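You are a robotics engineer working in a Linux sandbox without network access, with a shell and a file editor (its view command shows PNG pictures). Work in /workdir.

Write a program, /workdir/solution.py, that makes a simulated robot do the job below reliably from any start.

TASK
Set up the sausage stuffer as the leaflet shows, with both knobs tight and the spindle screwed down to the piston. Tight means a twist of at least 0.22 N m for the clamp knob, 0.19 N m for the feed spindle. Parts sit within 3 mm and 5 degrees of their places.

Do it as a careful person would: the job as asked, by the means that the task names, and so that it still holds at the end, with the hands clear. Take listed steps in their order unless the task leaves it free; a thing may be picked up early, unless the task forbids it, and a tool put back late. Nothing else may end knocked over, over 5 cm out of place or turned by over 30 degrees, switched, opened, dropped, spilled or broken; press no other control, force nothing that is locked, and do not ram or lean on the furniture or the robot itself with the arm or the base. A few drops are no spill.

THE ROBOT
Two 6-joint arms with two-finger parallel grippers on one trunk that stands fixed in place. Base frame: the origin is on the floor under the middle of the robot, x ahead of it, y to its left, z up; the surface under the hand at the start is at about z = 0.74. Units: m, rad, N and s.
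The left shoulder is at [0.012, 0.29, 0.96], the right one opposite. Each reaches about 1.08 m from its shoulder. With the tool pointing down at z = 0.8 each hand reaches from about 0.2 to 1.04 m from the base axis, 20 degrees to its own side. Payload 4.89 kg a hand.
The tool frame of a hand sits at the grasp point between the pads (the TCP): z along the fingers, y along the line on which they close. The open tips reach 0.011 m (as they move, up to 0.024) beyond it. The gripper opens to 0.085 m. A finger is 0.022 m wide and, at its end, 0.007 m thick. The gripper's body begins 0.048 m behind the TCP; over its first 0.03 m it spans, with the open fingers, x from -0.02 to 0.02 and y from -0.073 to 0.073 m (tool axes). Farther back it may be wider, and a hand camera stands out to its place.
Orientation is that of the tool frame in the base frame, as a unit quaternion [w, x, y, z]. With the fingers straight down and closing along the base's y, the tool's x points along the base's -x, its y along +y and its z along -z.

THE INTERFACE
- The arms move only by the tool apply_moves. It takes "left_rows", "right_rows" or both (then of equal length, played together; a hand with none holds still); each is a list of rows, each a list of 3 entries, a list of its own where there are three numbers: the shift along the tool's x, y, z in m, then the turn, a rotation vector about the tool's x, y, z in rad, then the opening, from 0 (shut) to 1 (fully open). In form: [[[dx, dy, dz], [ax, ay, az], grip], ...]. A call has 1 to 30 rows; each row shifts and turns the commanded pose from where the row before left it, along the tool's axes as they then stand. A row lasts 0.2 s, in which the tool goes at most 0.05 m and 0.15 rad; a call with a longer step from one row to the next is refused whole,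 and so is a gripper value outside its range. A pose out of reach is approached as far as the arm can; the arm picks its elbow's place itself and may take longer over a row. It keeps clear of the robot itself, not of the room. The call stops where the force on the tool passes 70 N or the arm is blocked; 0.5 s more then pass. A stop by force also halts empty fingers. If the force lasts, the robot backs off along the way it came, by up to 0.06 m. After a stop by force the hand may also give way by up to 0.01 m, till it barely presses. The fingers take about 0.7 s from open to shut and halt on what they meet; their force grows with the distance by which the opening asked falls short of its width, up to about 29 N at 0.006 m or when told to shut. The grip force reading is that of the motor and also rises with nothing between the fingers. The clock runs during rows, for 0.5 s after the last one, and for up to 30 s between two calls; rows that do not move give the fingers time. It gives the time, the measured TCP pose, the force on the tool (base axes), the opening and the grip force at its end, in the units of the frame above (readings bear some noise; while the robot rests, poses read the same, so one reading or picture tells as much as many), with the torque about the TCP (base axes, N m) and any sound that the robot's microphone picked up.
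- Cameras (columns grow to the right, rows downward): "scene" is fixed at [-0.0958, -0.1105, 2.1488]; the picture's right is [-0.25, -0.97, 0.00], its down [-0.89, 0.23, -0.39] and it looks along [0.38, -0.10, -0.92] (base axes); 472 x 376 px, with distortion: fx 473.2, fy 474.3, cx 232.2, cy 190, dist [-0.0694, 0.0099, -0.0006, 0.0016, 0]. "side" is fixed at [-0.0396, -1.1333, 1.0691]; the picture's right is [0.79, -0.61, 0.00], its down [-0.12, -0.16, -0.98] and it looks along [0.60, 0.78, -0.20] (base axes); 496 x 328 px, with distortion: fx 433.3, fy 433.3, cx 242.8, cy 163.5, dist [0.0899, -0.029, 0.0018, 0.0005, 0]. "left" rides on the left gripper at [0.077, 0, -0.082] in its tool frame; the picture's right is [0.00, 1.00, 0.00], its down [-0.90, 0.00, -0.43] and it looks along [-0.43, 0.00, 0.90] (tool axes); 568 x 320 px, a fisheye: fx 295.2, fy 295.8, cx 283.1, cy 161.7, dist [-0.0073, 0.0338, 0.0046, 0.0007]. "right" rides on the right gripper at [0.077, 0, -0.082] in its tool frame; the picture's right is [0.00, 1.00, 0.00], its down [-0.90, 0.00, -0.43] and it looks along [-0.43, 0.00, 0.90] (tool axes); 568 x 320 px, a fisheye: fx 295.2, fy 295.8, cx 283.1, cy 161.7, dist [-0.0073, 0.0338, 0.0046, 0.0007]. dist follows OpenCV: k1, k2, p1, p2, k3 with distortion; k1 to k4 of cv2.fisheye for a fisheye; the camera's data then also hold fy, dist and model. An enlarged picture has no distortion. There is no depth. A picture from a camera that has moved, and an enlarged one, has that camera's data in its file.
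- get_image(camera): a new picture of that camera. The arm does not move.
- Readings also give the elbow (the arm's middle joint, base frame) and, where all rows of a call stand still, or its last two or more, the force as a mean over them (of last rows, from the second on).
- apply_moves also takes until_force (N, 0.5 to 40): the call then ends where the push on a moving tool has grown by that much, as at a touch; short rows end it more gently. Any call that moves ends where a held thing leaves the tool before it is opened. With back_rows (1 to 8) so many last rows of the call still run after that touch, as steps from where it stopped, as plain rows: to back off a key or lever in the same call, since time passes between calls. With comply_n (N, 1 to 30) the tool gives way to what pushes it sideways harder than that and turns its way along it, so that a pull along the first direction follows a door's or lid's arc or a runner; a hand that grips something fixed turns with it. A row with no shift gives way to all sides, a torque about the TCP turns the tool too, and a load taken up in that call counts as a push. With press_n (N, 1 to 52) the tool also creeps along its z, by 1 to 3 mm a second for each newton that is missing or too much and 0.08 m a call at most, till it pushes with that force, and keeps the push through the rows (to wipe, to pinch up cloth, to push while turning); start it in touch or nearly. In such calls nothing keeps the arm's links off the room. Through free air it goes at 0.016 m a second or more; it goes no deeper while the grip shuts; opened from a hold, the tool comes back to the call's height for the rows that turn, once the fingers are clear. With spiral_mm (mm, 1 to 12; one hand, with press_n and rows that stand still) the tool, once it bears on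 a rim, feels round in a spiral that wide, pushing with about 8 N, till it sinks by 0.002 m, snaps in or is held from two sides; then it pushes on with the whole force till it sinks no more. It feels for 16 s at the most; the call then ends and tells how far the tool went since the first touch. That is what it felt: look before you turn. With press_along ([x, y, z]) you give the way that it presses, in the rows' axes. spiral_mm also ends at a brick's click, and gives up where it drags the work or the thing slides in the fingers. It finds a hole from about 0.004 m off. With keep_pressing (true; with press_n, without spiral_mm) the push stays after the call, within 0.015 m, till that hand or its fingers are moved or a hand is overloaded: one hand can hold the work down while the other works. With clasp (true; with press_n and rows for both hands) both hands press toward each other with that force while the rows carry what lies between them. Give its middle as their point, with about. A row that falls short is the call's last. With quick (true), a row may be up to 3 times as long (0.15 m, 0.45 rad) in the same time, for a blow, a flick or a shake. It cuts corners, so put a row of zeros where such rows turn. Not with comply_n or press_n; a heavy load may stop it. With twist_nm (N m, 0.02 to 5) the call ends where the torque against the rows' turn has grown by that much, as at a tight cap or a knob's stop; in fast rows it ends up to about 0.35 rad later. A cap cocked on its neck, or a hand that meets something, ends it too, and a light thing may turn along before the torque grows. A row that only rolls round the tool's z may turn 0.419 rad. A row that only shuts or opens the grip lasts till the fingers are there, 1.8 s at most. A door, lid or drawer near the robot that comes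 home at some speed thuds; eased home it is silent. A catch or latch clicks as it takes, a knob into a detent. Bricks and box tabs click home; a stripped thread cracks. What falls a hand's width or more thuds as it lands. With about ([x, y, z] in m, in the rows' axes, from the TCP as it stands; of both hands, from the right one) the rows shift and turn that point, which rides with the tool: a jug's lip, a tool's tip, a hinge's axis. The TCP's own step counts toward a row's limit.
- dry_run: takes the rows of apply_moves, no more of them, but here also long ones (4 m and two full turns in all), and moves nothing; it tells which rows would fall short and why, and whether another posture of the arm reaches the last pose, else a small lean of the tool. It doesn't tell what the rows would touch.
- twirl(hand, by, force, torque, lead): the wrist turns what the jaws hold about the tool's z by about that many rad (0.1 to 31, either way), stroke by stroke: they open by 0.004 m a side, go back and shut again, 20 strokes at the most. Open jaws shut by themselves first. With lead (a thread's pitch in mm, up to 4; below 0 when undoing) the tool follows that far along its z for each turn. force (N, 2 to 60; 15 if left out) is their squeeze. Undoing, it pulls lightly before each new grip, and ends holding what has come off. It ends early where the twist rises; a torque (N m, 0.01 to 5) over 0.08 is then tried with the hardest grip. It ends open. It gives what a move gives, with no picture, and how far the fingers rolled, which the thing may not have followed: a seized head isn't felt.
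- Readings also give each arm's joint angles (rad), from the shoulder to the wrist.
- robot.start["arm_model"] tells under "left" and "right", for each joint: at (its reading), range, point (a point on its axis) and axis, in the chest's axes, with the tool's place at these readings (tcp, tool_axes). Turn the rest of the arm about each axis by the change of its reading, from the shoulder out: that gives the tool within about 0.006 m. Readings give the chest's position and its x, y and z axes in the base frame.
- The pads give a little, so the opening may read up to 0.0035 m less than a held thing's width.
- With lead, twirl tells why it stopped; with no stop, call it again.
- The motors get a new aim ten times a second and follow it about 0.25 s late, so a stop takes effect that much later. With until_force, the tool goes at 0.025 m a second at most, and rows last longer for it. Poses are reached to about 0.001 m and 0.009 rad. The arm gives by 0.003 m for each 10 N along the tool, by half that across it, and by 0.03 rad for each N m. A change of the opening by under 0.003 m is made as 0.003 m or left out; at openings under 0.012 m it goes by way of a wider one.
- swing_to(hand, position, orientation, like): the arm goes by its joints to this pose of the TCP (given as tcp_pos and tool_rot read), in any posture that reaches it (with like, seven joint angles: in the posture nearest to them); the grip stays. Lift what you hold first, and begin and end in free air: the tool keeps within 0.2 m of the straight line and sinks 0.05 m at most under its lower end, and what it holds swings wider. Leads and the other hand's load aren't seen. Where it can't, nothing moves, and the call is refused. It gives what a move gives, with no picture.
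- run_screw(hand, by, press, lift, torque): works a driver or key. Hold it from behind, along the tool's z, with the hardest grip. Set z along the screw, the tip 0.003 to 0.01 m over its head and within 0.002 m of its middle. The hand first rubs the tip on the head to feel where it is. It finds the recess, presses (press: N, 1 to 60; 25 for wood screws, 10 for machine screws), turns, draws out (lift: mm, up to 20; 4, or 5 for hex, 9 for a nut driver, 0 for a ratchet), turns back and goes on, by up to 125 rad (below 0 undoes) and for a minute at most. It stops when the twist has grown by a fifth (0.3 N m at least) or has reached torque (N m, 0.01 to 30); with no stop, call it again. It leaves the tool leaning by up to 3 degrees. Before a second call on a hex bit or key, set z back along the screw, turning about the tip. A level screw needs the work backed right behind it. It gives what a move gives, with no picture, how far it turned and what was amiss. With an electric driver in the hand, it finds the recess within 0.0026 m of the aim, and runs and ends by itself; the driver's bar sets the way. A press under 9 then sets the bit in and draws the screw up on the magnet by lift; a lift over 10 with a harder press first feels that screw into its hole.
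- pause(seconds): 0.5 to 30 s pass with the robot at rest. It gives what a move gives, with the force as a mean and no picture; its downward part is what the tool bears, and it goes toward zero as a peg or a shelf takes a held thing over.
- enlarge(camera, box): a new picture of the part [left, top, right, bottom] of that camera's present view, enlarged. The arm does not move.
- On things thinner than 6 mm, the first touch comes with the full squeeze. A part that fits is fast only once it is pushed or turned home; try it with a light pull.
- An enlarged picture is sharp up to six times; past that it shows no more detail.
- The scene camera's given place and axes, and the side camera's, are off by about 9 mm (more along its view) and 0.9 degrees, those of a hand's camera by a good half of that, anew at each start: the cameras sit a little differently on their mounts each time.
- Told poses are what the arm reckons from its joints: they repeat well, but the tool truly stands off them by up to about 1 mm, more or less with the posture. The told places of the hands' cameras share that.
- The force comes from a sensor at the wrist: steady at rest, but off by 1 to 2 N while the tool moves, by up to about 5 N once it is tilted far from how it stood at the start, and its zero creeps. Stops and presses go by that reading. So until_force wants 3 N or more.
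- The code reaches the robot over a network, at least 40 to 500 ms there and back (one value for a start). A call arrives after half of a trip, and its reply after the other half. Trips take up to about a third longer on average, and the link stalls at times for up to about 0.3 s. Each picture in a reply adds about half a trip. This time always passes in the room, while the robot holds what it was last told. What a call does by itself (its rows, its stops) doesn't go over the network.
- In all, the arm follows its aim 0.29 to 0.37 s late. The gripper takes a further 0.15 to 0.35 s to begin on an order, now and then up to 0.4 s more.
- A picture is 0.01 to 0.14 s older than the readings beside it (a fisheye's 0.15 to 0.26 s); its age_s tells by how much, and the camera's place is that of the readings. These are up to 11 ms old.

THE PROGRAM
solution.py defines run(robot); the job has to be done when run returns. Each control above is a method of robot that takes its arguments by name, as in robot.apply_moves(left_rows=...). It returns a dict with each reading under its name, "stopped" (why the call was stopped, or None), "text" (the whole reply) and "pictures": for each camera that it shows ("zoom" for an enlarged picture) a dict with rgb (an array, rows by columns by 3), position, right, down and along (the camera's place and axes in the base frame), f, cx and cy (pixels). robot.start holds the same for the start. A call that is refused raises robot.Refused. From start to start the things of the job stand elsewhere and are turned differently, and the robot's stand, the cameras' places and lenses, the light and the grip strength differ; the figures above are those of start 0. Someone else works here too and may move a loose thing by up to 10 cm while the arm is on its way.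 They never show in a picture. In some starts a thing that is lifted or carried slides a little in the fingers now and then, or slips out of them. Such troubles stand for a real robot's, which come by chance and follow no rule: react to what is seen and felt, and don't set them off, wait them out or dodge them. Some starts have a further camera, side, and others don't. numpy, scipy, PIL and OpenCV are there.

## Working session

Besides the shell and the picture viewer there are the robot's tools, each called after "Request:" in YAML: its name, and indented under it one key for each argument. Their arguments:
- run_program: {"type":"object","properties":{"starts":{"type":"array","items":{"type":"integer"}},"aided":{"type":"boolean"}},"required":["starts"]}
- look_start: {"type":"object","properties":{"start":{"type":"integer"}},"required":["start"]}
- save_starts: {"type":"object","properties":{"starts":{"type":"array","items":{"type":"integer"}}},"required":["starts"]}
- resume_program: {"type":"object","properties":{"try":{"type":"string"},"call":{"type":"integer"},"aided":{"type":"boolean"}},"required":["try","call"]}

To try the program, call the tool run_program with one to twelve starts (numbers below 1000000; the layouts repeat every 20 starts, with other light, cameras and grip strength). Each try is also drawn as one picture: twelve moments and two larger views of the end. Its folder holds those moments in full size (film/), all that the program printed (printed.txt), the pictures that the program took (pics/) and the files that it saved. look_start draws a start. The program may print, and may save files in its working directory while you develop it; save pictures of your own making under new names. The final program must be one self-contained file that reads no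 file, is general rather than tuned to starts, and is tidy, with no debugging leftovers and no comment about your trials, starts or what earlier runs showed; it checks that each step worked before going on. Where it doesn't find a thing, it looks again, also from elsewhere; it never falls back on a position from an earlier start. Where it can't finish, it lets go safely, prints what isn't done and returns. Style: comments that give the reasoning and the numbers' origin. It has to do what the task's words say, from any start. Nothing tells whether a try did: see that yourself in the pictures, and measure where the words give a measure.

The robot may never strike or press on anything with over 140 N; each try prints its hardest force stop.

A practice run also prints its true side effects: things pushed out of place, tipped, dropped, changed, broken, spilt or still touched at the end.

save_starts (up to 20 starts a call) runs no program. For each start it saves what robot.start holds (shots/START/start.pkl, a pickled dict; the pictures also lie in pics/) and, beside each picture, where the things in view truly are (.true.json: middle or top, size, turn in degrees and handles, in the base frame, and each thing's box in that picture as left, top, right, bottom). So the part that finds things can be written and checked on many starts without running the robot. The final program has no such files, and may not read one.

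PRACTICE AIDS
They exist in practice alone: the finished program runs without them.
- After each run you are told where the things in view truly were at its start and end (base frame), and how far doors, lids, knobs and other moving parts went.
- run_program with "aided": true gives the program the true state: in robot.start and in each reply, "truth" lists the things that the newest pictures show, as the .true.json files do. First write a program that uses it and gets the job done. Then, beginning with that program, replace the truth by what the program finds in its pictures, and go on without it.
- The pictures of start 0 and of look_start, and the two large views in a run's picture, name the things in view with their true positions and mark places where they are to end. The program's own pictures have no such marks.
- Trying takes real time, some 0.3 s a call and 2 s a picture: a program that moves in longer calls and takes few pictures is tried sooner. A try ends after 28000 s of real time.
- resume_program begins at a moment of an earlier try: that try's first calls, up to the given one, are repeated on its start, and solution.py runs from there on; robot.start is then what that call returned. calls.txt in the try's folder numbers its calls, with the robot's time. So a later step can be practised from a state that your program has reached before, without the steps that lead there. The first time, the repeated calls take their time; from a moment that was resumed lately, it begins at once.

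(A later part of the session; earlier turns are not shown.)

```bash
cd /workdir && cat src/b_arm.py src/c_cam.py
```

```text
# ----------------------------------------------------------------------------
# Arms
# ----------------------------------------------------------------------------

MAX_GAP = 0.085
ROW_TURN = 0.14         # rad a row; the interface allows 0.15
ROW_ROLL = 0.40         # rad a row about the tool's z alone; it allows 0.419
JOINT_MARGIN = 0.02     # rad kept from the ends of the joints' ranges


class Kinematics:
    """The arm's joints, from robot.start["arm_model"], to tell beforehand what is in reach."""

    def __init__(self, model, chest):
        self.used = [i for i, (low, high) in enumerate(model["range"]) if high > low]
        self.at = np.array(model["at"])[self.used]
        self.low, self.high = (np.array(model["range"])[self.used] + (JOINT_MARGIN, -JOINT_MARGIN)).T
        self.points = apply(chest, np.array(model["point"])[self.used])
        self.axes = unit(np.array(model["axis"])[self.used]) @ chest[:3, :3].T
        x, _, z = np.array(model["tool_axes"])
        self.tool = chest @ frame_from(model["tcp"], z, x)

    def roll(self, q):
        """The last joint's angle, counted about the tool's z (one arm's readings are mirrored)."""
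        return q[5] * np.sign(self.axes[5] @ self.tool[:3, 2])

    def forward(self, q):
        """The tool's pose, and a point and the direction of each joint's axis."""
        T, points, axes = np.eye(4), [], []
        for point, axis, angle in zip(self.points, self.axes, q - self.at):
            points.append(T[:3, :3] @ point + T[:3, 3])
            axes.append(T[:3, :3] @ axis)
            step = turn(axis * angle)
            step[:3, 3] = point - step[:3, :3] @ point
            T = T @ step
        return T @ self.tool, np.array(points), np.array(axes)

    def solve(self, goal, q):
        """Joint angles near q that reach the goal, or None."""
        q = np.array(q, float)
        for _ in range(30):
            T, points, axes = self.forward(q)
            miss = np.r_[goal[:3, 3] - T[:3, 3], cv2.Rodrigues(goal[:3, :3] @ T[:3, :3].T)[0].ravel()]
            if np.abs(miss).max() < 1e-3:
                return q
            J = np.vstack([np.cross(axes, T[:3, 3] - points).T, axes.T])
            step = np.linalg.solve(J.T @ J + 1e-4 * np.eye(6), J.T @ miss)
            q += step / max(1.0, np.abs(step).max() / 0.5)
        return None

    def allowed(self, q):
        """Inside the ranges, with the wrist's axes well apart and the elbow neither straight nor folded onto the body."""
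        return (q is not None and (q > self.low).all() and (q < self.high).all()
                and 0.12 < q[2] < 2.755 and abs(math.sin(q[4])) > 0.3)

    def posture(self, goal):
        """Joint angles at the goal, in the same posture as at the start; None if it is out of reach."""
        q = self.at
        for T in between(self.tool, goal, roll_between(self.tool, goal), (0.35, 0.7, 1)):
            found = self.solve(T, q)
            q = q if found is None else found
        if found is not None:
            found[5] = wrap(found[5])
        return found if self.allowed(found) else None

    def follow(self, poses, q):
        """Joint angles at the end of a path, or None if some pose of it is out of reach."""
        for T in poses:
            q = self.solve(T, q)
            if not self.allowed(q):
                return None
        return q


def between(A, B, roll, fractions):
    """Poses on the straight way from A to B: the tool's z swings the short way while the tool rolls by `roll`."""
    lean = swing(A[:3, 2], B[:3, 2])
    return [pose(A[:3, 3] + s * (B[:3, 3] - A[:3, 3]), (turn(lean * s) @ A @ turn(EZ * roll * s))[:3, :3])
            for s in fractions]


def roll_between(A, B):
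    return yaw_of(inv(turn(swing(A[:3, 2], B[:3, 2])) @ A) @ B)


class Arm:
    def __init__(self, robot, side):
        start = robot.start
        self.robot, self.side = robot, side
        chest = pose(start["chest position"], np.array(start["chest axes"]).T)
        self.joints = Kinematics(start["arm_model"][side], chest)
        self.grip = 1.0
        self.read(start)

    def read(self, reply):
        def value(name):
            return np.array(reply[f"{self.side}_{name}"], float)

        self.T = pose(value("tcp_pos"), Rotation.from_quat(np.roll(value("tool_rot"), -1)).as_matrix())
        self.q = value("joint angles")[self.joints.used]
        self.force = value("mean force" if f"{self.side}_mean force" in reply else "contact_force")
        self.torque = value("torque")
        self.gap = float(value("finger_gap"))
        self.stopped = reply.get("stopped")
        self.aim = self.T       # the commanded pose, as far as it is known
        self.reply = reply
        return reply

    @property
    def position(self):
        return self.T[:3, 3].copy()

    @property
    def roll(self):
        return self.joints.roll(self.q)

    def route(self, start, goal, q):
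        """The roll with which a straight move reaches the goal, and the joints there; None if none does."""
        short = roll_between(start, goal)
        for roll in sorted((short, short - 2 * math.pi, short + 2 * math.pi), key=abs):
            span = max(gap_between(start, goal)[0] / 0.15, angle_between(start[:3, 2], goal[:3, 2]) / 0.4, abs(roll) / 1.5)
            end = self.joints.follow(between(start, goal, roll, np.linspace(0, 1, int(span) + 2)[1:]), q)
            if end is not None:
                return roll, end
        return None

    def path(self, goals, speed=0.04):
        """One pose a row on straight legs through the goals, each begun and ended gently; None if out of reach."""
        poses, start, q = [], self.aim, self.q
        for goal in goals:
            route = self.route(start, goal, q)
            if route is None:
                return None
            roll, q = route
            angle = math.hypot(roll, angle_between(start[:3, 2], goal[:3, 2]))
            count = math.ceil(max(gap_between(start, goal)[0] / speed, angle / ROW_TURN))
            steps = np.r_[1 / 3, 2 / 3, np.ones(count - 1), 2 / 3, 1 / 3] if count > 1 else np.ones(1)
            poses += between(start, goal, roll, np.cumsum(steps) / steps.sum())
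            start = goal
        return poses

    def row(self, step=np.eye(4)):
        return [[float(v) for v in step[:3, 3]], [float(v) for v in rotvec(step)], float(self.grip)]

    def rows_through(self, poses):
        return [self.row(inv(A) @ B) for A, B in zip([self.aim] + poses, poses)]

    def confirms(self, poses):
        """Whether the robot, which also knows its body and its other arm, can follow these poses."""
        rows = self.rows_through(poses[::-math.ceil(len(poses) / 30)][::-1])
        try:
            return "fall short" not in self.robot.dry_run(**{f"{self.side}_rows": rows})["text"]
        except self.robot.Refused:
            return False

    def play(self, rows, **options):
        """Runs rows, 30 to a call, until one call is stopped."""
        for first in range(0, len(rows), 30):
            before = aim = self.aim
            for step, angle, _ in rows[first:first + 30]:
                aim = aim @ pose(step) @ turn(angle)
            self.read(self.robot.apply_moves(**{f"{self.side}_rows": rows[first:first + 30]}, **options))
            if self.stopped:
                break
            # The joints stick up to 1 mm from their aim. After a short move the sum of the rows therefore tells
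            # the commanded pose better than the reading does, which then counts for a third.
            miss = inv(aim) @ self.T
            if gap_between(before, aim)[0] < 0.06 and gap_between(aim, self.T)[0] < 0.002:
                self.aim = aim @ pose(miss[:3, 3] / 3) @ turn(rotvec(miss) / 3)

    def move(self, *goals, speed=0.04, rest=1, **options):
        """Straight moves at `speed` m a row, then a rest of some rows."""
        poses = self.path(goals, speed)
        if poses is None:
            raise Failed(f"the {self.side} hand cannot reach {np.round(goals[-1][:3, 3], 3)}")
        self.play(self.rows_through(poses) + [self.row()] * rest, **options)

    def settle(self, goal, point, tolerance=0.35 * MM):
        """Moves to the goal, and hops there anew until a point of the tool (its own axes) is right, seen from above."""
        self.move(goal, speed=0.01, rest=2)
        for _ in range(4):
            if np.linalg.norm((apply(self.T, point) - apply(goal, point))[:2]) < tolerance:
                break
            self.move(moved(goal, 0.004 * EZ), goal, speed=0.004, rest=2)

    def aim_gap(self, gap):
        """Sets the opening for the rows to come; 0 is the full grip."""
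        self.grip = float(np.clip(gap / MAX_GAP, 0, 1))

    def set_gap(self, gap):
        self.aim_gap(gap)
        self.play([self.row()] * 3)


# ----------------------------------------------------------------------------
# Pictures
# ----------------------------------------------------------------------------

def camera_pose(picture):
    return frame_from(picture["position"], picture["along"], picture["right"])


def lens_pixels(picture, rays):
    """Pixels of rays (camera axes) in a plain picture, through its lens's distortion."""
    x, y, z = np.asarray(rays, float).T
    k = picture["dist"]
    if picture["model"] == "fisheye":
        r = np.maximum(np.hypot(x, y), 1e-9)
        a = np.arctan2(r, z)
        scale = a * (1 + k[0] * a ** 2 + k[1] * a ** 4 + k[2] * a ** 6 + k[3] * a ** 8) / r
        u, v = x * scale, y * scale
    else:
        x, y = x / z, y / z
        r2 = x * x + y * y
        scale = 1 + k[0] * r2 + k[1] * r2 ** 2 + k[4] * r2 ** 3
        u = x * scale + 2 * k[2] * x * y + k[3] * (r2 + 2 * x * x)
        v = y * scale + k[2] * (r2 + 2 * y * y) + 2 * k[3] * x * y
    return np.column_stack([picture["f"] * u + picture["cx"], picture["fy"] * v + picture["cy"]])
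```

```bash
cd /workdir && cat src/d_fit.py src/e_find.py
```

```text
# Colours are taken relative to the table's, which undoes each camera's cast. The blue-grey table then reads
# (1, 1, 1) times its shading, and log(red / blue) is 0 on it and 0.18 on anything white, black or steel.

def warmth(r, g, b):
    return np.log((r + 0.05) / (b + 0.05))


def ramp(value, low, high):
    return np.clip((value - low) / (high - low), 0, 1)


def pale(r, g, b):
    """1 on bright steel and on the table; 0 on red, on brass and in the dark."""
    return ramp(b, 0.25, 0.75) * (1 - ramp(warmth(r, g, b), 0.3, 0.7))


# For each look, the quantities that are higher inside a piece than around it, scaled to about grey levels.
# Any one of them may show the edge: black plastic, for one, shines as bright as the table in glancing light.
CONTRAST = {
    "red": lambda r, g, b: [140 * (r - g)],
    "white": lambda r, g, b: [140 * g, 300 * (r - b)],
    "bright": lambda r, g, b: [140 * g],
    "dark": lambda r, g, b: [-140 * g],
    "black": lambda r, g, b: [-50 * (r + g + b), 25 * ramp(warmth(r, g, b), 0, 0.2)],
    "steel": lambda r, g, b: [45 * ramp(warmth(r, g, b), -0.02, 0.18)],
    "thread": lambda r, g, b: [60 * pale(r, g, b), 45 * pale(r, g, b) * ramp(warmth(r, g, b), -0.02, 0.18)],
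    "brass": lambda r, g, b: [140 * (g - b)],
    "bore": lambda r, g, b: [140 * (b - g)],
    "hole": lambda r, g, b: [140 * (0.5 * g - r)],
    "blue": lambda r, g, b: [140 * (b - r)],
}


class View:
    """An enlarged (pinhole) picture. `fix` leads from the camera's told pose to its true one."""

    def __init__(self, picture, told=None, fix=np.eye(4), hiders=(), table_colour=(1.0, 1.0, 1.0)):
        self.rgb = cv2.GaussianBlur(picture["rgb"].astype(np.float32), (0, 0), 0.8) / np.float32(table_colour)
        self.f, self.centre = picture["f"], np.array([picture["cx"], picture["cy"]])
        self.size = np.array(self.rgb.shape[1::-1])
        self.told, self.fix = camera_pose(picture) if told is None else told, fix
        self.hiders = list(hiders)

    @property
    def T(self):
        return self.told @ self.fix

    def pixels(self, rays):
        return self.f * rays[:, :2] / np.maximum(rays[:, 2:], 1e-3) + self.centre

    def project(self, points):
        return self.pixels(apply(inv(self.T), points))

    def holds(self, pixels, margin=0):
        return ((pixels >= margin) & (pixels <= self.size - 1 - margin)).all(-1)

    def footprint(self, z):
        """Where the picture's corners lie on a level plane, up to 0.55 m from under the camera."""
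        corners = np.array([[u, v] for u in (0, self.size[0]) for v in (0, self.size[1])])
        rays = np.column_stack([(corners - self.centre) / self.f, np.ones(4)]) @ self.T[:3, :3].T
        return self.T[:2, 3] + np.clip(rays[:, :2] * (self.T[2, 3] - z) / np.maximum(-rays[:, 2:], 0.05), -0.55, 0.55)

    def colours(self, pixels):
        x, y = np.moveaxis(np.atleast_3d(pixels).astype(np.float32), -1, 0)
        return cv2.remap(self.rgb, x, y, cv2.INTER_LINEAR, borderMode=cv2.BORDER_REPLICATE)

    def open_pixels(self):
        """False where the hiders (the camera's own fingers) are in the way, with 15 px to spare."""
        u, v = np.meshgrid(*(np.linspace(0, n - 1, n // 8) for n in self.size))
        rays = np.column_stack([(np.column_stack([u.ravel(), v.ravel()]) - self.centre) / self.f, np.ones(u.size)])
        free = in_sight(self.T[:3, 3], apply(self.T, rays), self.hiders)
        free = cv2.erode(free.reshape(u.shape).astype(np.uint8), np.ones((5, 5), np.uint8))
        return cv2.resize(free, tuple(self.size), interpolation=cv2.INTER_NEAREST)

    def outline(self, shape, T, spacing=5.0):
        """Visible outline points of a shape at T: in its own axes, their outward normals, their solids' numbers."""
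        to_camera = inv(self.T) @ T
        points, normals, owners = [np.zeros((0, 3))], [np.zeros((0, 2))], [np.zeros(0, int)]
        for number, solid in enumerate(shape):
            rays = apply(to_camera, solid.corners)
            if solid.look is None or rays[:, 2].min() < 0.02:
                continue
            flat = self.pixels(rays)
            loop = cv2.convexHull(flat.astype(np.float32), returnPoints=False).ravel()
            sides = flat[np.roll(loop, -1)] - flat[loop]
            lengths = np.linalg.norm(sides, axis=1)
            ends = np.cumsum(lengths)
            if cv2.contourArea(flat[loop].astype(np.float32)) < 1.5 * ends[-1]:
                continue        # under 4 px wide, as a mark seen edge on is
            count = int(np.clip(ends[-1] / spacing, 16, 400))
            along = (np.arange(count) + 0.5) * ends[-1] / count
            k = np.searchsorted(ends, along)
            back = ((ends[k] - along) / lengths[k])[:, None]
            points.append(solid.corners[loop[k]] * back + solid.corners[np.roll(loop, -1)[k]] * (1 - back))
            normals.append(unit(sides[k][:, ::-1] * (1, -1)))
            owners.append(np.full(count, number))
        points, normals, owners = np.vstack(points), np.vstack(normals), np.concatenate(owners)
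        seen = self.holds(self.pixels(apply(to_camera, points)), 3)
        points, normals, owners = points[seen], normals[seen], owners[seen]

        # A point is left out behind any other solid, and before one that looks the same (red bridge, red plate).
        scene = [(shape, T), *self.hiders]
        looks = np.array([str(solid.look) for solids, _ in scene for solid in solids])
        behind = entries(self.T[:3, 3], apply(T, points), scene)
        behind[owners, np.arange(len(owners))] = np.inf
        first = behind.min(0)
        seen = np.isinf(first) | ((first > -SKIN) & (looks[behind.argmin(0)] != looks[owners]))
        return points[seen], normals[seen], owners[seen]

    def edges(self, shape, T, reach):
        """Looks up to `reach` m to both sides of the outline for each piece's kind of edge.

        Returns the outline's points, normals and owners, the edge's offset along the normal (px) and its strength.
        """
        points, normals, owners = self.outline(shape, T)
        if len(points) == 0:
            return points, normals, owners, np.zeros(0), np.zeros(0)
        rays = apply(inv(self.T) @ T, points)
        reach = max(2.5, reach * self.f / np.median(rays[:, 2]))
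        steps = np.arange(-math.ceil(reach) - 2, math.ceil(reach) + 3)
        across = self.pixels(rays)[:, None] + steps[:, None] * normals[:, None]
        tangents = normals[:, None, ::-1] * (1, -1)
        colours = sum(self.colours(across + k * tangents) for k in (-1.5, 0, 1.5)) / 3
        fall, steps = np.zeros((len(points), len(steps) - 2)), steps[1:-1]
        for number in np.unique(owners):
            profiles = np.array(CONTRAST[shape[number].look](*np.moveaxis(colours[owners == number], -1, 0)))
            fall[owners == number] = (profiles[..., :-2] - profiles[..., 2:]).max(0)
        peaks = (fall[:, 1:-1] >= fall[:, :-2]) & (fall[:, 1:-1] >= fall[:, 2:])
        merit = np.sqrt(np.maximum(fall[:, 1:-1], 0)) * peaks * np.exp(-0.5 * (steps[1:-1] / reach) ** 2)
        rows, best = np.arange(len(points)), merit.argmax(1) + 1
        before, top, after = (fall[rows, best + k] for k in (-1, 0, 1))
        offsets = steps[best] + np.clip(0.5 * (after - before) / np.maximum(2 * top - before - after, 1e-6), -0.5, 0.5)
        return points, normals, owners, offsets, np.where(merit.max(1) > 0, top, 0.0)


def twist(values):
    return pose(values[:3]) @ turn(values[3:])


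def fit(shape, T, views, freedom, reach, camera_freedom=None):
    """Moves a shape from T until its outline lies on the pictures' edges.

    `freedom` is the spread allowed along and about the shape's own axes. With `camera_freedom`, the views' common
    camera correction is fitted too. Returns the pose and the share of the outline that found its edge.
    """
    first, first_fix = T, views[0].fix
    spread = np.r_[freedom, camera_freedom] if camera_freedom is not None else np.array(freedom, float)
    for stage in np.r_[reach * 0.72 ** np.arange(max(0, math.log(0.8 * MM / reach, 0.72))), [0.8 * MM] * 3]:
        rows, offsets, weights, scales = [], [], [], []
        for view in views:
            points, normals, _, offset, strength = view.edges(shape, T, stage)
            to_camera = inv(view.T) @ T
            rays = apply(to_camera, points)
            slope = view.f / rays[:, 2:] * np.column_stack([normals, -(normals * rays[:, :2]).sum(1) / rays[:, 2]])
            own = slope @ to_camera[:3, :3]
            rows.append(np.hstack([own, np.cross(points, own), -slope, -np.cross(rays, slope)])[:, :len(spread)])
            offsets.append(offset)
            weights.append(np.clip((strength - 4) / 12, 0, 1))
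            scales.append(np.maximum(0.7, 0.35 * stage * view.f / rays[:, 2]))
        J, offset, weight, scale = np.vstack(rows), *map(np.concatenate, (offsets, weights, scales))
        if weight.sum() < 10:
            return T, 0.0
        drift = np.concatenate([np.r_[D[:3, 3], rotvec(D)] for D in (inv(first) @ T, inv(first_fix) @ views[0].fix)])
        step = np.zeros(len(spread))
        for _ in range(4):
            # Neighbouring points err together, so each counts as good to only three times the robust scale.
            w = weight / (1 + ((offset - J @ step) / scale) ** 2) / (3 * scale) ** 2
            step = np.linalg.solve(J.T @ (J * w[:, None]) + np.diag(spread ** -2.0),
                                   J.T @ (w * offset) - drift[:len(spread)] / spread ** 2)
        T = T @ twist(step[:6])
        if camera_freedom is not None:
            fix = views[0].fix @ twist(step[6:])
            for view in views:
                view.fix = fix
    return T, float(np.mean((weight > 0.3) & (np.abs(offset - J @ step) < 2 * scale)))


# ----------------------------------------------------------------------------
# Finding things: colour templates on a top view give candidates, and the
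# outline fit confirms and refines them.
# ----------------------------------------------------------------------------

TABLE_Z = 0.74          # from the task's description


def lying(height, dip):
    """Rest pose of a long part whose z points along +x and down by `dip`, with its own x level."""
    return frame_from((0, 0, height), (math.cos(dip), 0, -math.sin(dip)), EY)


FLAT = (0.01, 0.01, 0.003, 0.003, 0.003, 0.2)       # stands flat on the table
ROUND = (0.01, 0.01, 0.003, 0.003, 0.003, 1e-4)     # the same, with no turn to be seen
LOOSE = (0.008, 0.008, 0.008, 0.15, 0.15, 0.2)      # may lean on the drying board

# How a thing rests; the height of its outline (m); the turn after which its template repeats (degrees); the colour
# of its surroundings; and its freedom in the fit.
Search = namedtuple("Search", "rest height period around freedom")
SEARCH = {
    "frame": Search(np.eye(4), 0.015, 180, "not red", FLAT),
    "barrel": Search(np.eye(4), 0.100, 0, "not red", ROUND),
    "bridge": Search(np.eye(4), 0.010, 180, "not red", FLAT),
    "piston": Search(np.eye(4), 0.012, 0, "ground", ROUND),
    "horn": Search(lying(0.020, 5 * DEG), 0.016, 360, "ground", LOOSE),
    "spindle": Search(lying(0.007, -6 * DEG), 0.014, 360, "ground", LOOSE),
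    "knob": Search(np.eye(4), 0.014, 0, "ground", FLAT),
    "fallen knob": Search(np.eye(4), 0.016, 0, "not knob", LOOSE),
    "fallen bridge": Search(np.eye(4), 0.018, 180, "not red", LOOSE),
    "board": Search(np.eye(4), 0.006, 180, "not blue", FLAT),
}

# Plainer shapes for some templates. Of the frame only the plate's border counts, since what stands on it shows
# elsewhere from every viewpoint; of the barrel only the meat, which also colours the inner wall; of a knob only its
# head. A knob that may lie any way up is just a spot of black and brass, and such a bridge a red stripe.
TEMPLATES = {"frame": [box((-99, 99), (-84, 74), (0, 15), "red"), lathe([(60, 0), (60, 16)])],
             "barrel": [lathe([(43, 0), (43, 99)]), disc(40, 100, "red")],
             "knob": SHAPES["knob"][:1],
             "fallen knob": [lathe([(17, 0), (17, 1)]), disc(9, 2, "knob")],
             "fallen bridge": [box((-88, 88), (-15, 15), (0, 1)), box((-84, 84), (-6, 6), (1, 2), "red")]}


def colour_maps(rgb):
    """How well each pixel (0 to 1) agrees with each look."""
    r, g, b = np.moveaxis(rgb, -1, 0)
    warm = warmth(r, g, b)
    red = ramp(np.log((r + 0.05) / (g + 0.05)), 0.25, 0.5)
    brass = ramp(np.log((g + 0.05) / (b + 0.05)), 0.4, 0.7)
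    blue = ramp(-warm, 0.15, 0.3)
    ground = 1 - ramp(warm, 0.06, 0.12)
    neutral = (1 - ground) * (1 - red) * (1 - brass)
    black = neutral * (1 - ramp(g, 0.8, 1.2))
    knob = np.maximum(black, brass * (1 - ramp(r - g, 0.6, 0.9)))
    return {"red": red, "not red": 1 - red, "blue": blue, "not blue": 1 - blue, "brass": brass,
            "ground": ground, "table": ground * (1 - blue), "steel": neutral, "bright": 1 - red,
            "white": neutral * ramp(g, 0.7, 1.0), "black": black, "knob": knob, "not knob": 1 - knob}


class TopView:
    """The colour maps of some pictures on a level plane, `cell` m to the pixel; rows run along y, columns along x."""

    def __init__(self, views, z, cell):
        spots = np.vstack([view.footprint(z) for view in views])
        self.corner, self.cell = spots.min(0), cell
        x, y = np.meshgrid(*(np.arange(low, high, cell) for low, high in zip(spots.min(0), spots.max(0))))
        sums, count = {}, np.zeros(x.shape, np.float32)
        for view in views:
            pixels = view.project(np.column_stack([x.ravel(), y.ravel(), np.full(x.size, z)])).reshape(*x.shape, 2)
            known = cv2.remap(view.open_pixels(), *np.moveaxis(pixels.astype(np.float32), -1, 0), cv2.INTER_NEAREST)
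            count += known
            for look, values in colour_maps(view.colours(pixels)).items():
                sums[look] = sums.get(look, 0) + values * known
        # What no picture shows counts neither for nor against a match.
        self.maps = {look: np.where(count > 0, total / np.maximum(count, 1), np.float32(0.45)) for look, total in sums.items()}

    def template(self, shape, T, around):
        """Masks by look for a shape seen from above; with `around`, also one for a band 6 to 14 mm outside it."""
        size = 2 * int(max(np.linalg.norm(apply(T, solid.corners)[:, :2], axis=1).max() for solid in shape) / self.cell) + 19
        fine = self.cell / 3
        labels = np.zeros((3 * size, 3 * size), np.uint8)
        looks = [None] + sorted({solid.look for solid in shape if solid.look in self.maps})
        for solid in sorted(shape, key=lambda s: apply(T, s.corners)[:, 2].max()):
            flat = np.int32(np.round(apply(T, solid.corners)[:, :2] / fine) + 3 * size // 2)
            cv2.fillConvexPoly(labels, cv2.convexHull(flat), 1 + (looks.index(solid.look) if solid.look in looks else 0))
        masks = [(look, labels == 1 + k) for k, look in enumerate(looks) if look]
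        if around:
            away = cv2.distanceTransform(np.uint8(labels == 0), cv2.DIST_L2, 3) * fine
            masks.append((around, (away > 0.006) & (away < 0.014)))
        # Cells on a mask's border count little, since the shape's tilt and the viewpoint shift it.
        masks = [(look, cv2.resize(np.float32(mask), (size, size), interpolation=cv2.INTER_AREA) ** 4) for look, mask in masks]
        return [(look, mask / mask.sum()) for look, mask in masks]

    def matches(self, shape, rest, yaws, around, count):
        """The best few (score, x and y, yaw), at least 3 cm apart. The mask that agrees least gives the score."""
        scores = [np.min([cv2.filter2D(self.maps[look], -1, mask, borderType=cv2.BORDER_CONSTANT)
                          for look, mask in self.template(shape, turn(EZ * yaw) @ rest, around)], axis=0) for yaw in yaws]
        best, which, found = np.max(scores, axis=0), np.argmax(scores, axis=0), []
        for _ in range(count):
            row, column = np.unravel_index(best.argmax(), best.shape)
            found.append((best[row, column], self.corner + self.cell * np.array([column, row]), yaws[which[row, column]]))
            cv2.circle(best, (int(column), int(row)), int(0.03 / self.cell), 0, -1)
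        return found


def tumbled(kind, T, height, turns):
    """A part laid on the table in each of these turns, with the point at `height` on its axis over the same spot."""
    corners = np.vstack([solid.corners for solid in SHAPES[kind]])
    rests = [pose(apply(T, height * EZ)) @ turned @ shift(z=-height) for turned in turns]
    return [moved(rest, (TABLE_Z - apply(rest, corners)[:, 2].min()) * EZ) for rest in rests]


def variants(name, T):
    """Poses that look alike in a template, and so all have to be tried in the fit."""
    if name in ("frame", "board"):
        return [T, T @ turn(EZ * math.pi)]
    if name == "knob":
        return [T @ turn(EZ * a * DEG) for a in (0, 15, 30)]
    if name == "fallen knob":
        # Upright, on its collar's rim and its head's edge, on a flat, or upside down.
        rests = (0, (0, 15, 30)), (49, range(0, 360, 30)), (90, range(0, 360, 30)), (180, (0, 15, 30))
        return [T] + tumbled("knob", T, KNOB_HEAD * MM, [turn(EZ * yaw * DEG) @ turn(EY * tilt * DEG) @ turn(EZ * 22.5 * DEG)
                                                         for tilt, yaws in rests for yaw in yaws])
    if name == "fallen bridge":
        return [T] + tumbled("bridge", T, 0.007, [turn(EZ * yaw_of(T)) @ turn(EX * roll * DEG) for roll in (0, 90, 180, 270)])
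    if name == "horn":
        return [T @ turn(EZ * a * DEG) for a in (0, -20, 20, 45)]
    if name == "spindle":
        return [T @ turn(EZ * a * DEG) for a in (-12, 12)]
    return [T]


def best_fit(shape, guesses, views, freedom, reach):
    """The fit that explains most: the length of outline that lies on edges, less the length that does not.

    The first guess is the likeliest, so another has to do better by 3 %.
    """
    def support(T, share):
        return (2 * share - 1) * sum(len(view.outline(shape, T)[0]) for view in views) if share > 0.5 else share - 0.5

    results = [fit(shape, T, views, freedom, reach) for T in guesses]
    return max(results, key=lambda result: support(*result) * (1.03 if result is results[0] else 1))


def find(name, shape, view):
    """All (quality, pose) of things of this name in the picture, the best first."""
    rest, height, period, around, freedom = SEARCH[name]
    top = TopView([view], TABLE_Z + height, 0.004 if name in ("frame", "board") else 0.002)
    yaws = np.arange(0, max(period, 1), 10) * DEG
    found = []
    for score, spot, yaw in top.matches(TEMPLATES.get(name, shape), rest, yaws, around, 4 if "knob" in name else 2):
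        if score > 0.5:
            T, share = best_fit(shape, variants(name, upright((*spot, TABLE_Z), yaw) @ rest), [view], freedom, 0.007)
            found.append((score * share, T))
    return sorted((item for item in found if item[0] > 0.3), key=lambda item: -item[0])


def find_leaflet(views):
    """(quality, pose) of the leaflet, by its lower edge: 0.42 m of white with table before it and beside it."""
    edge = [box((3, 11), (-205, 205), (0, 1), "steel"), box((-26, -6), (-210, 210), (0, 1), "ground"),
            *(box((-10, 4), (side * 222, side * 240), (0, 1), "table") for side in (-1, 1))]
    score, spot, yaw = TopView(views, TABLE_Z, 0.004).matches(edge, np.eye(4), np.arange(-45, 46, 2.5) * DEG, None, 1)[0]
    return score, upright((*spot, TABLE_Z), yaw)
```

```bash
cd /workdir && cat src/f_scene.py src/g_job.py
```

```text
# ----------------------------------------------------------------------------
# The things on the table, and the hands among them
# ----------------------------------------------------------------------------

# The tool's pose in the part's axes; the part's width there; how much less this grasp is liked (in mm of room);
# and how much wider than the part the fingers are as they come down.
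FINGER_ROOM = 0.020
Grasp = namedtuple("Grasp", "local width penalty opening", defaults=[0.0, FINGER_ROOM])

# How a part may have moved between the pads. The spindle's short hub also rocks, a little even across them.
SLIDES = [np.eye(4), shift(z=0.005), shift(x=0.005), shift(x=-0.005), turn(EY * 8 * DEG), turn(-EY * 8 * DEG)]
ROCKINGS = SLIDES[:2] + [turn(side * axis * DEG) for axis in (5 * EY, 10 * EY, 15 * EY, 5 * EX) for side in (1, -1)]
WRIST = 0.242           # from the TCP back to the wrist's middle, by the arm's model


def cloud(shape, step):
    """Points on and just under the surface of a shape, about `step` m apart."""
    points = []
    for solid in shape:
        low, high = solid.corners.min(0), solid.corners.max(0)
        lines = [np.linspace(a, b, int((b - a) / step) + 2) for a, b in zip(low, high)]
        grid = np.stack(np.meshgrid(*lines), -1).reshape(-1, 3)
        depth = solid.distance(grid)
        points += [solid.corners[::1 + len(solid.corners) // 40], grid[(depth < 1e-6) & (depth > -step / 2)]]
    return np.vstack(points)


@functools.lru_cache(None)
def hand_shape(gap_mm):
    """The gripper's solids, of which the camera is the last, and points on them."""
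    solids = [box(*sides) for sides in hand_boxes(gap_mm * MM)]
    return solids, np.vstack([cloud([solid], solid.radius / 3.5) for solid in solids])


class Thing:
    def __init__(self, kind, T=None):
        self.kind, self.shape, self.T = kind, SHAPES[kind], T
        self.points = cloud(self.shape, 0.012)
        self.centre = (self.points.min(0) + self.points.max(0)) / 2
        self.radius = np.linalg.norm(self.points - self.centre, axis=1).max()
        self.fallen = False     # it has slipped from the fingers or been pushed by them, and may lie any way

    @property
    def middle(self):
        return apply(self.T, self.centre)

    @property
    def search_name(self):
        return f"fallen {self.kind}" if self.fallen and f"fallen {self.kind}" in SEARCH else self.kind

    @property
    def freedom(self):
        return LOOSE if self.fallen else SEARCH[self.kind].freedom

    def fit(self, views, reach):
        shape = SPINDLE_FROM_ABOVE if self.kind == "spindle" and self.T[2, 2] > 0.8 else self.shape
        guesses = variants(self.search_name, self.T) if self.kind in ("knob", "bridge") else [self.T]
        T, share = best_fit(shape, guesses, views, self.freedom, reach)
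        return moved(T, EZ * max(0, TABLE_Z - apply(T, self.points)[:, 2].min())), share     # nothing is below the table

    def clearance(self, points, cap):
        """The least distance of the points from the thing, or `cap` if that is less."""
        points = apply(inv(self.T), points[np.linalg.norm(points - self.middle, axis=1) < self.radius + cap])
        for solid in self.shape:
            near = points[np.linalg.norm(points - solid.middle, axis=1) < solid.radius + cap]
            cap = min(cap, solid.distance(near).min(initial=cap))
        return cap


class Hand(Arm):
    """An arm with its camera and what it holds. `things` are all things of the job."""

    def __init__(self, robot, side, things):
        super().__init__(robot, side)
        self.things = things
        self.lens = robot.start["pictures"][side]
        self.mount = inv(self.T) @ camera_pose(self.lens)
        self.fix, self.table_colour = np.eye(4), np.ones(3)
        self.held, self.hold, self.width = None, None, 0.0     # the thing in the fingers, its pose in the tool's axes

    @property
    def grasp(self):
        return Grasp(inv(self.hold), self.width)

    @property
    def has_hub(self):
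        """Whether it holds the spindle by the hub, rather than across the screw."""
        return self.held is not None and self.held.kind == "spindle" and self.hold[2, 2] < -0.8

    def play(self, rows, **options):
        """Runs rows, and makes sure that the load is still there and that only a wanted touch has stopped them."""
        super().play(rows, **options)
        if self.held and self.gap < 0.5 * self.width:
            thing, self.held, T = self.held, None, self.T @ self.hold
            thing.T, thing.fallen = moved(T, EZ * (TABLE_Z - apply(T, thing.points)[:, 2].min())), True
            raise Failed(f"the {thing.kind} slipped out of the {self.side} hand")
        if self.stopped and not options:
            raise Failed(f"the {self.side} hand was stopped: {self.stopped}")

    def others(self, ignore=()):
        return [thing for thing in self.things if thing.T is not None and thing is not self.held and thing not in ignore]

    def hiders(self, wanted):
        """What may stand between the camera and the wanted thing."""
        middle = self.position if wanted is self.held else wanted.middle
        shapes = [(HIDING.get(thing.kind, thing.shape), thing.T) for thing in self.others([wanted])
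                  if np.linalg.norm(thing.middle - middle) < thing.radius + 0.15]
        return shapes + ([(self.held.shape, self.T @ self.hold)] if self.held not in (None, wanted) else [])

    def picture(self, box):
        return self.robot.enlarge(camera=self.side, box=[int(v) for v in box])["pictures"]["zoom"]

    def view(self, picture):
        # The picture's axes have one digit more than the tool's quaternion. Its told place, though, wanders by 1 mm
        # against the tool's, so the camera is placed from the tool.
        self.T = pose(self.position, (camera_pose(picture) @ inv(self.mount))[:3, :3])
        fingers = hand_shape(round(self.gap / MM))[0][:-1], self.T
        return View(picture, self.T @ self.mount, self.fix, [fingers], self.table_colour)

    def shoot(self, centre, radius, wanted=None):
        """An enlarged picture that takes in a ball, as far as the lens does."""
        ray = apply(inv(self.T @ self.mount @ self.fix), centre)
        pixels = lens_pixels(self.lens, ray + radius * unit(np.cross(ray, [EX, -EX, EY, -EY])))
        size = np.array(self.lens["rgb"].shape[1::-1])
        view = self.view(self.picture([*np.clip(pixels.min(0), 0, size - 60), *np.clip(pixels.max(0), 60, size)]))
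        view.hiders += self.hiders(wanted) if wanted else []
        return view

    def clearance(self, poses, gap, ignore=(), cap=0.03, loaded=False):
        """How near the hand, and its load if `loaded`, comes to the things at these poses."""
        points = hand_shape(round(gap / MM))[1]
        if loaded and self.held:
            points = np.vstack([points, apply(self.hold, self.held.points)])
        points = np.vstack([apply(T, points) for T in poses])
        return min([cap] + [thing.clearance(points, cap) for thing in self.others(ignore)])

    def posture(self, T):
        """Joint angles at T. None if it is out of reach, or leans so far that camera or wrist (60 mm) lack room."""
        q = self.joints.posture(T)
        if q is not None and T[2, 2] > -0.95:
            wrist = np.vstack([self.joints.forward(q)[1][3:5], apply(T, -WRIST * EZ)])
            room = min([wrist[:, 2].min() - TABLE_Z] + [thing.clearance(wrist, 0.1) for thing in self.others()])
            if room < 0.075 or apply(T, hand_shape(0)[0][-1].corners)[:, 2].min() < TABLE_Z + 0.01:
                return None
        return q

    def above(self, T, height):
        """T raised to a height, or as near to it as the arm reaches."""
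        raised = (moved(T, rise * EZ) for rise in np.arange(height - T[2, 3], MM, -0.004))
        return next((P for P in raised if self.joints.posture(P) is not None), T)

    def way_to(self, goal):
        """A path up, across and down, at the lowest height that leaves 20 mm to everything, or failing that 8 mm.

        Nothing on the table overhangs the hand, so the upright legs are clear wherever their lower ends are.
        """
        low, gap = min(self.T[2, 3], goal[2, 3]), max(self.gap, self.grip * MAX_GAP * (not self.held))
        if np.linalg.norm((goal - self.T)[:2, 3]) > 0.05:
            low = max(low, TABLE_Z + 0.14)      # over the barrel, the tallest loose part, wherever it may have been put
        if max(self.T[2, 2], goal[2, 2]) > -0.85:
            low = max(low, TABLE_Z + 0.22)      # a leaning tool's wrist hangs low, and it too has to clear the frame
        for room, height in itertools.product((0.02, 0.008), np.arange(low, 1.26, 0.02)):
            corners = [self.above(T, height) for T in (self.T, goal)]
            route = self.route(self.T, corners[0], self.q)
            route = route and self.route(*corners, route[1])
            if route:
                distance, angle = gap_between(*corners)
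                count = 3 + int((distance + 0.1 * max(angle, abs(route[0]))) / room)
                if self.clearance(between(*corners, route[0], np.linspace(0, 1, count)), gap, loaded=True) > room:
                    poses = self.path([T for T, end in zip(corners, (self.T, goal)) if T is not end] + [goal])
                    if poses and self.confirms(poses):
                        return poses
        return None

    def travel(self, goals):
        """Goes to the first of the goals to which there is a way, and returns it."""
        for goal in goals:
            poses = self.posture(goal) is not None and self.way_to(goal)
            if poses:
                self.play(self.rows_through(poses) + [self.row()] * 2)
                return goal
        raise Failed(f"the {self.side} hand finds no way to where it has to go")

    def take(self, thing, grasp):
        """Comes down the last 0.04 m by feel, and grips."""
        goal = thing.T @ grasp.local
        self.aim_gap(grasp.width + grasp.opening)
        self.move(goal @ shift(z=-0.04), rest=4)
        self.move(goal, speed=0.005, until_force=6)
        arrived = gap_between(self.T, goal)[0] < 0.003
        if arrived:
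            self.set_gap(0)
        if not arrived or abs(self.gap - grasp.width) > min(0.004, 0.45 * grasp.width):
            self.set_gap(grasp.width + grasp.opening)
            self.move(self.T @ shift(z=-0.04), speed=0.02)
            thing.fallen = True
            raise Failed(f"the fingers {'missed' if arrived else 'met something on their way to'} the {thing.kind}")
        self.held, self.hold, self.width = thing, inv(self.T) @ thing.T, grasp.width
        if thing.kind in ("horn", "spindle"):
            # The flat pads turn a round shaft square to the line on which they close.
            axis = self.hold[:3, 2]
            self.hold = turn(swing(axis, axis * (1, 0, 1))) @ self.hold

    def measure_hold(self, least_share=0.5):
        """Fits the held part in the tool's axes, and returns the share of its outline that was found."""
        thing = self.held
        view = self.shoot(apply(self.T @ self.hold, thing.centre), thing.radius + 0.008, thing)
        rolls = thing.kind in ("horn", "spindle")
        freedom = np.r_[0.004, 0.002, 0.004, 0.12 if rolls else 0.02, 0.1, 0.02]
        shape, moves = (SPINDLE_IN_HAND, ROCKINGS) if self.has_hub else (thing.shape, SLIDES)
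        if thing.kind == "horn":
            moves = moves + [self.hold @ turn(EZ * roll * DEG) @ inv(self.hold) for roll in (12, -12, 24, -24)]
        shape, guesses = placed(shape, self.hold), [self.T @ move for move in moves]
        if thing.kind == "spindle":
            # Held by its screw, too little of it shows to choose among several guesses.
            T, share = best_fit(shape, guesses if self.has_hub else guesses[:1], [view], freedom, 0.004)
        else:
            # The search keeps to the pads' plane; only the last fit, which takes up the camera's error, may leave it.
            T, _ = best_fit(shape, guesses, [view], freedom * (1, 0.1, 1, 0.5, 1, 1), 0.004)
            T, share = fit(shape, T, [view], freedom, 0.001)
        if share > least_share:
            self.hold = inv(self.T) @ T @ self.hold
        return share

    def let_go(self):
        """Opens a little, notes where the part now is, and draws the fingers straight back."""
        self.held.T, self.held = self.T @ self.hold, None
        self.set_gap(self.width + 0.012)
        back = 0.045 if self.path([self.T @ shift(z=-0.05)]) else 0.03
        self.move(self.T @ shift(z=-back), speed=0.02, rest=0)


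# ----------------------------------------------------------------------------
# Looking
# ----------------------------------------------------------------------------

# Two halves of a hand camera's picture above the fingers, and the places (x, y) from which each hand overlooks its
# half of the table. At this height the fingertips are 0.18 m above the leaflet, the tallest thing.
SURVEY_BOXES = ((40, 0, 330, 215), (238, 0, 528, 215))
SURVEY_PLACES = {"right": ((0.72, -0.28), (0.48, -0.28)), "left": ((0.72, 0.26), (0.48, 0.26))}
SURVEY_HEIGHT = 1.2
SURVEY_SHIFTS = ((0, 0), (0.05, 0.08), (-0.05, -0.08))     # each further overview is taken from elsewhere


def table_colour(views):
    """The median colour over the middle of the table, most of which is bare."""
    x, y = np.meshgrid(np.linspace(0.45, 0.95, 50), np.linspace(-0.55, 0.45, 100))
    points = np.column_stack([x.ravel(), y.ravel(), np.full(x.size, TABLE_Z)])
    pixels = [view.project(points) for view in views]
    return np.median(np.vstack([view.colours(p[view.holds(p)][None])[0] for view, p in zip(views, pixels)]), axis=0)


def table_outline(views, things):
    """An upright prism round the things and round all spots that look like bare table for 0.06 m to each side."""
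    top = TopView(views, TABLE_Z, 0.01)
    bare = cv2.erode(np.uint8(top.maps["table"] > 0.8), np.ones((13, 13), np.uint8))
    spots = np.vstack([top.corner + top.cell * np.argwhere(bare.T), [thing.middle[:2] for thing in things]])
    return Solid([(*spot / MM, z) for spot in spots[ConvexHull(spots).vertices] for z in (-1000, 2000)])


class Workplace:
    def __init__(self, robot):
        self.robot = robot
        self.things = [Thing(kind) for kind in
                       ("frame", "board", "barrel", "bridge", "piston", "horn", "spindle", "knob", "knob", "leaflet")]
        (self.frame, self.board, self.barrel, self.bridge, self.piston, self.horn, self.spindle,
         *self.knobs, self.leaflet) = self.things
        self.parts = self.things[2:-1]
        self.hands = self.left, self.right = [Hand(robot, side, self.things) for side in ("left", "right")]
        self.fitted = []        # the parts that sit on the frame
        self.space = Thing("work space")
        self.shifts, self.overviews = itertools.cycle(SURVEY_SHIFTS), {}

    def other(self, hand):
        return self.left if hand is self.right else self.right

    def parking(self, hand):
        """Out of the other hand's way. The left one stays 0.38 m from the frame, well short of the wall beside it."""
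        y = -0.6 if hand is self.right else 0.28 if self.frame.T is None else max(0.28, self.frame.T[1, 3] + 0.38)
        return tool_down((0.42, y, SURVEY_HEIGHT), math.pi)

    def park(self, hand):
        if gap_between(hand.T, self.parking(hand))[0] > 0.01:
            hand.travel([self.parking(hand)])

    def overview(self):
        """Pictures of the whole table, in colours relative to the table's."""
        views, aside = [], np.array(next(self.shifts))
        for hand in self.hands:
            if self.frame.T is None:
                hand.move(tool_down((*hand.position[:2], SURVEY_HEIGHT), math.pi), rest=0)
            else:
                self.park(hand)
        for hand in self.hands:
            taken = []
            for place in SURVEY_PLACES[hand.side]:
                hand.move(tool_down((*(place + aside), SURVEY_HEIGHT), math.pi), rest=2)
                taken += [hand.view(hand.picture(box)) for box in SURVEY_BOXES]
            colour = table_colour(taken)
            hand.table_colour = hand.table_colour * colour
            for view in taken:
                view.rgb /= np.float32(colour)
            self.overviews[hand] = taken
            views += taken
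        return views

    def survey(self):
        """Finds everything that is not yet put together."""
        views = self.overview()
        self.leaflet.T = find_leaflet(views)[1]
        for thing in self.things[:-1]:
            if not (self.fitted and thing in [self.frame, *self.fitted]):
                self.recognise(thing, views)
        missing = [thing.kind for thing in self.things if thing.T is None]
        if missing:
            raise Failed(f"not seen: {', '.join(missing)}")
        self.table = table_outline(views, self.things)

    def refine_survey(self):
        """Once the cameras are calibrated, all the overview's pictures agree, and together they also show heights."""
        for hand, views in self.overviews.items():
            for view in views:
                view.fix = hand.fix
        for thing in (self.board, *self.parts):
            T, share = fit(thing.shape, thing.T, sum(self.overviews.values(), []), thing.freedom, 0.012)
            if share > 0.4:
                thing.T = T

    def is_plate(self, thing, T):
        """Whether what passes for the bridge at T is only a strip of the frame's plate, which is as red."""
        if thing is not self.bridge or self.frame.T is None:
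            return False
        return np.mean(OVER_PLATE.distance(apply(inv(self.frame.T) @ T, thing.points)) < 0) > 0.75

    def recognise(self, thing, views):
        """Takes the best match that is not some other thing (the spindle's hub, for one, looks like a knob)."""
        rivals = [other for other in self.parts if thing.kind == "knob" and other is not thing and other.T is not None]
        matches = [match for view in views for match in find(thing.search_name, thing.shape, view)]
        for _, T in sorted(matches, key=lambda match: -match[0]):
            if all(other.clearance(apply(T, [thing.centre]), 0.02) > 0.006 for other in rivals) and not self.is_plate(thing, T):
                thing.T = T
                return True
        return False

    def lookouts(self, hand, thing, distance, rolls=(0, 90, -90)):
        """Poses that aim the tool at a thing: those with the freest view first, and of these the near and upright."""
        outward = unit(np.r_[(thing.middle - hand.joints.points[0])[:2], 0])
        points, hiders = apply(thing.T, thing.points[::3]), hand.hiders(thing)
        poses = []
        for back, lean in itertools.product((distance, distance + 0.08), np.array([0, 15, -15, 30]) * DEG):
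            z = math.sin(lean) * outward - math.cos(lean) * EZ
            poses += [frame_from(thing.middle - back * z, z, -outward) @ turn(EZ * roll * DEG) for roll in rolls]
        poses.sort(key=lambda T: -round(3 * in_sight((T @ hand.mount)[:3, 3], points, hiders).mean()))
        return (T for T in poses if hand.clearance([T], MAX_GAP, loaded=True) > 0.02)

    def calibrate(self, hand):
        """Finds how the hand's camera truly sits, from four pictures of the frame.

        Between the first three only the last joint turns, so the arm's own errors are the same in all of them.
        The fourth, from 0.1 m aside, shows how the camera is turned about that joint's axis.
        """
        self.park(self.other(hand))
        middle = self.frame.T[:3, 3] + 0.02 * EZ
        first = hand.travel(self.lookouts(hand, self.frame, 0.215, rolls=[0]))
        views = []
        for roll in (0, 115, -115):
            hand.move(first @ turn(EZ * roll * DEG), rest=2)
            views.append(hand.shoot(middle, 0.16))
        hand.travel(sorted((hand.T @ shift(y=y) for y in (0.1, -0.1)), key=lambda T: T[0, 3]))
        views.append(hand.shoot(middle, 0.16))
        shape = self.frame.shape
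        T, share = best_fit(shape, variants("frame", self.frame.T), views[:1], (0.02, 0.02, 0.01, 0.02, 0.02, 0.1), 0.012)
        for reach in (0.035, 0.008):    # a camera that is 15 mm off shows the frame 30 mm off after a half turn
            T, share = fit(shape, upright((*T[:2, 3], TABLE_Z), yaw_of(T)), views, (0.02, 0.02, 1e-4, 0.002, 0.002, 0.1), reach,
                           camera_freedom=(0.008,) * 3 + (0.012,) * 3)
        if share < 0.7:
            self.search(hand, self.frame)
            raise Failed("the frame is not where it was")
        self.frame.T, hand.fix = T, views[0].fix

    def check(self, hand, thing, reach, earlier=()):
        """Fits a thing in a new picture. Returns all its pictures so far, or none if it is not where it was."""
        view = hand.shoot(thing.middle, thing.radius + 0.025, thing)
        T, share = thing.fit([view], reach)
        if share < 0.5 or self.is_plate(thing, T):
            return []
        thing.T = T
        if earlier:
            # Pictures from elsewhere tell the distance better, provided that they show the thing at the same place.
            T, joint_share = thing.fit([view, *earlier], reach)
            if joint_share > max(0.5, share - 0.2):
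                thing.T = T
                return [view, *earlier]
        return [view]

    def locate(self, hand, thing):
        """Fits a thing from 0.16 m above it, after searching for it if it is not where it was."""
        self.park(self.other(hand))
        hand.aim_gap(MAX_GAP)
        for _ in range(3):
            first = hand.travel(self.lookouts(hand, thing, 0.16))
            views = self.check(hand, thing, 0.012)
            if views and thing.freedom is LOOSE:
                # It may lean on something. A quarter turn moves the camera by 0.11 m, which shows its height.
                hand.travel(T for T in self.lookouts(hand, thing, 0.16) if gap_between(T, first)[1] > 60 * DEG)
                views = self.check(hand, thing, 0.008, views)
            if views:
                return views
            self.search(hand, thing)
        raise Failed(f"the {thing.kind} is not clear to see")

    def search(self, hand, thing):
        """Looks for a thing 0.12 m round its last place, and then all over the table."""
        hand.travel(self.lookouts(hand, thing, 0.3))
        if not self.recognise(thing, [hand.shoot(thing.middle, thing.radius + 0.12)]):
            if not self.recognise(thing, self.overview()):
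                raise Failed(f"the {thing.kind} is nowhere to be seen")
            self.park(self.other(hand))
```

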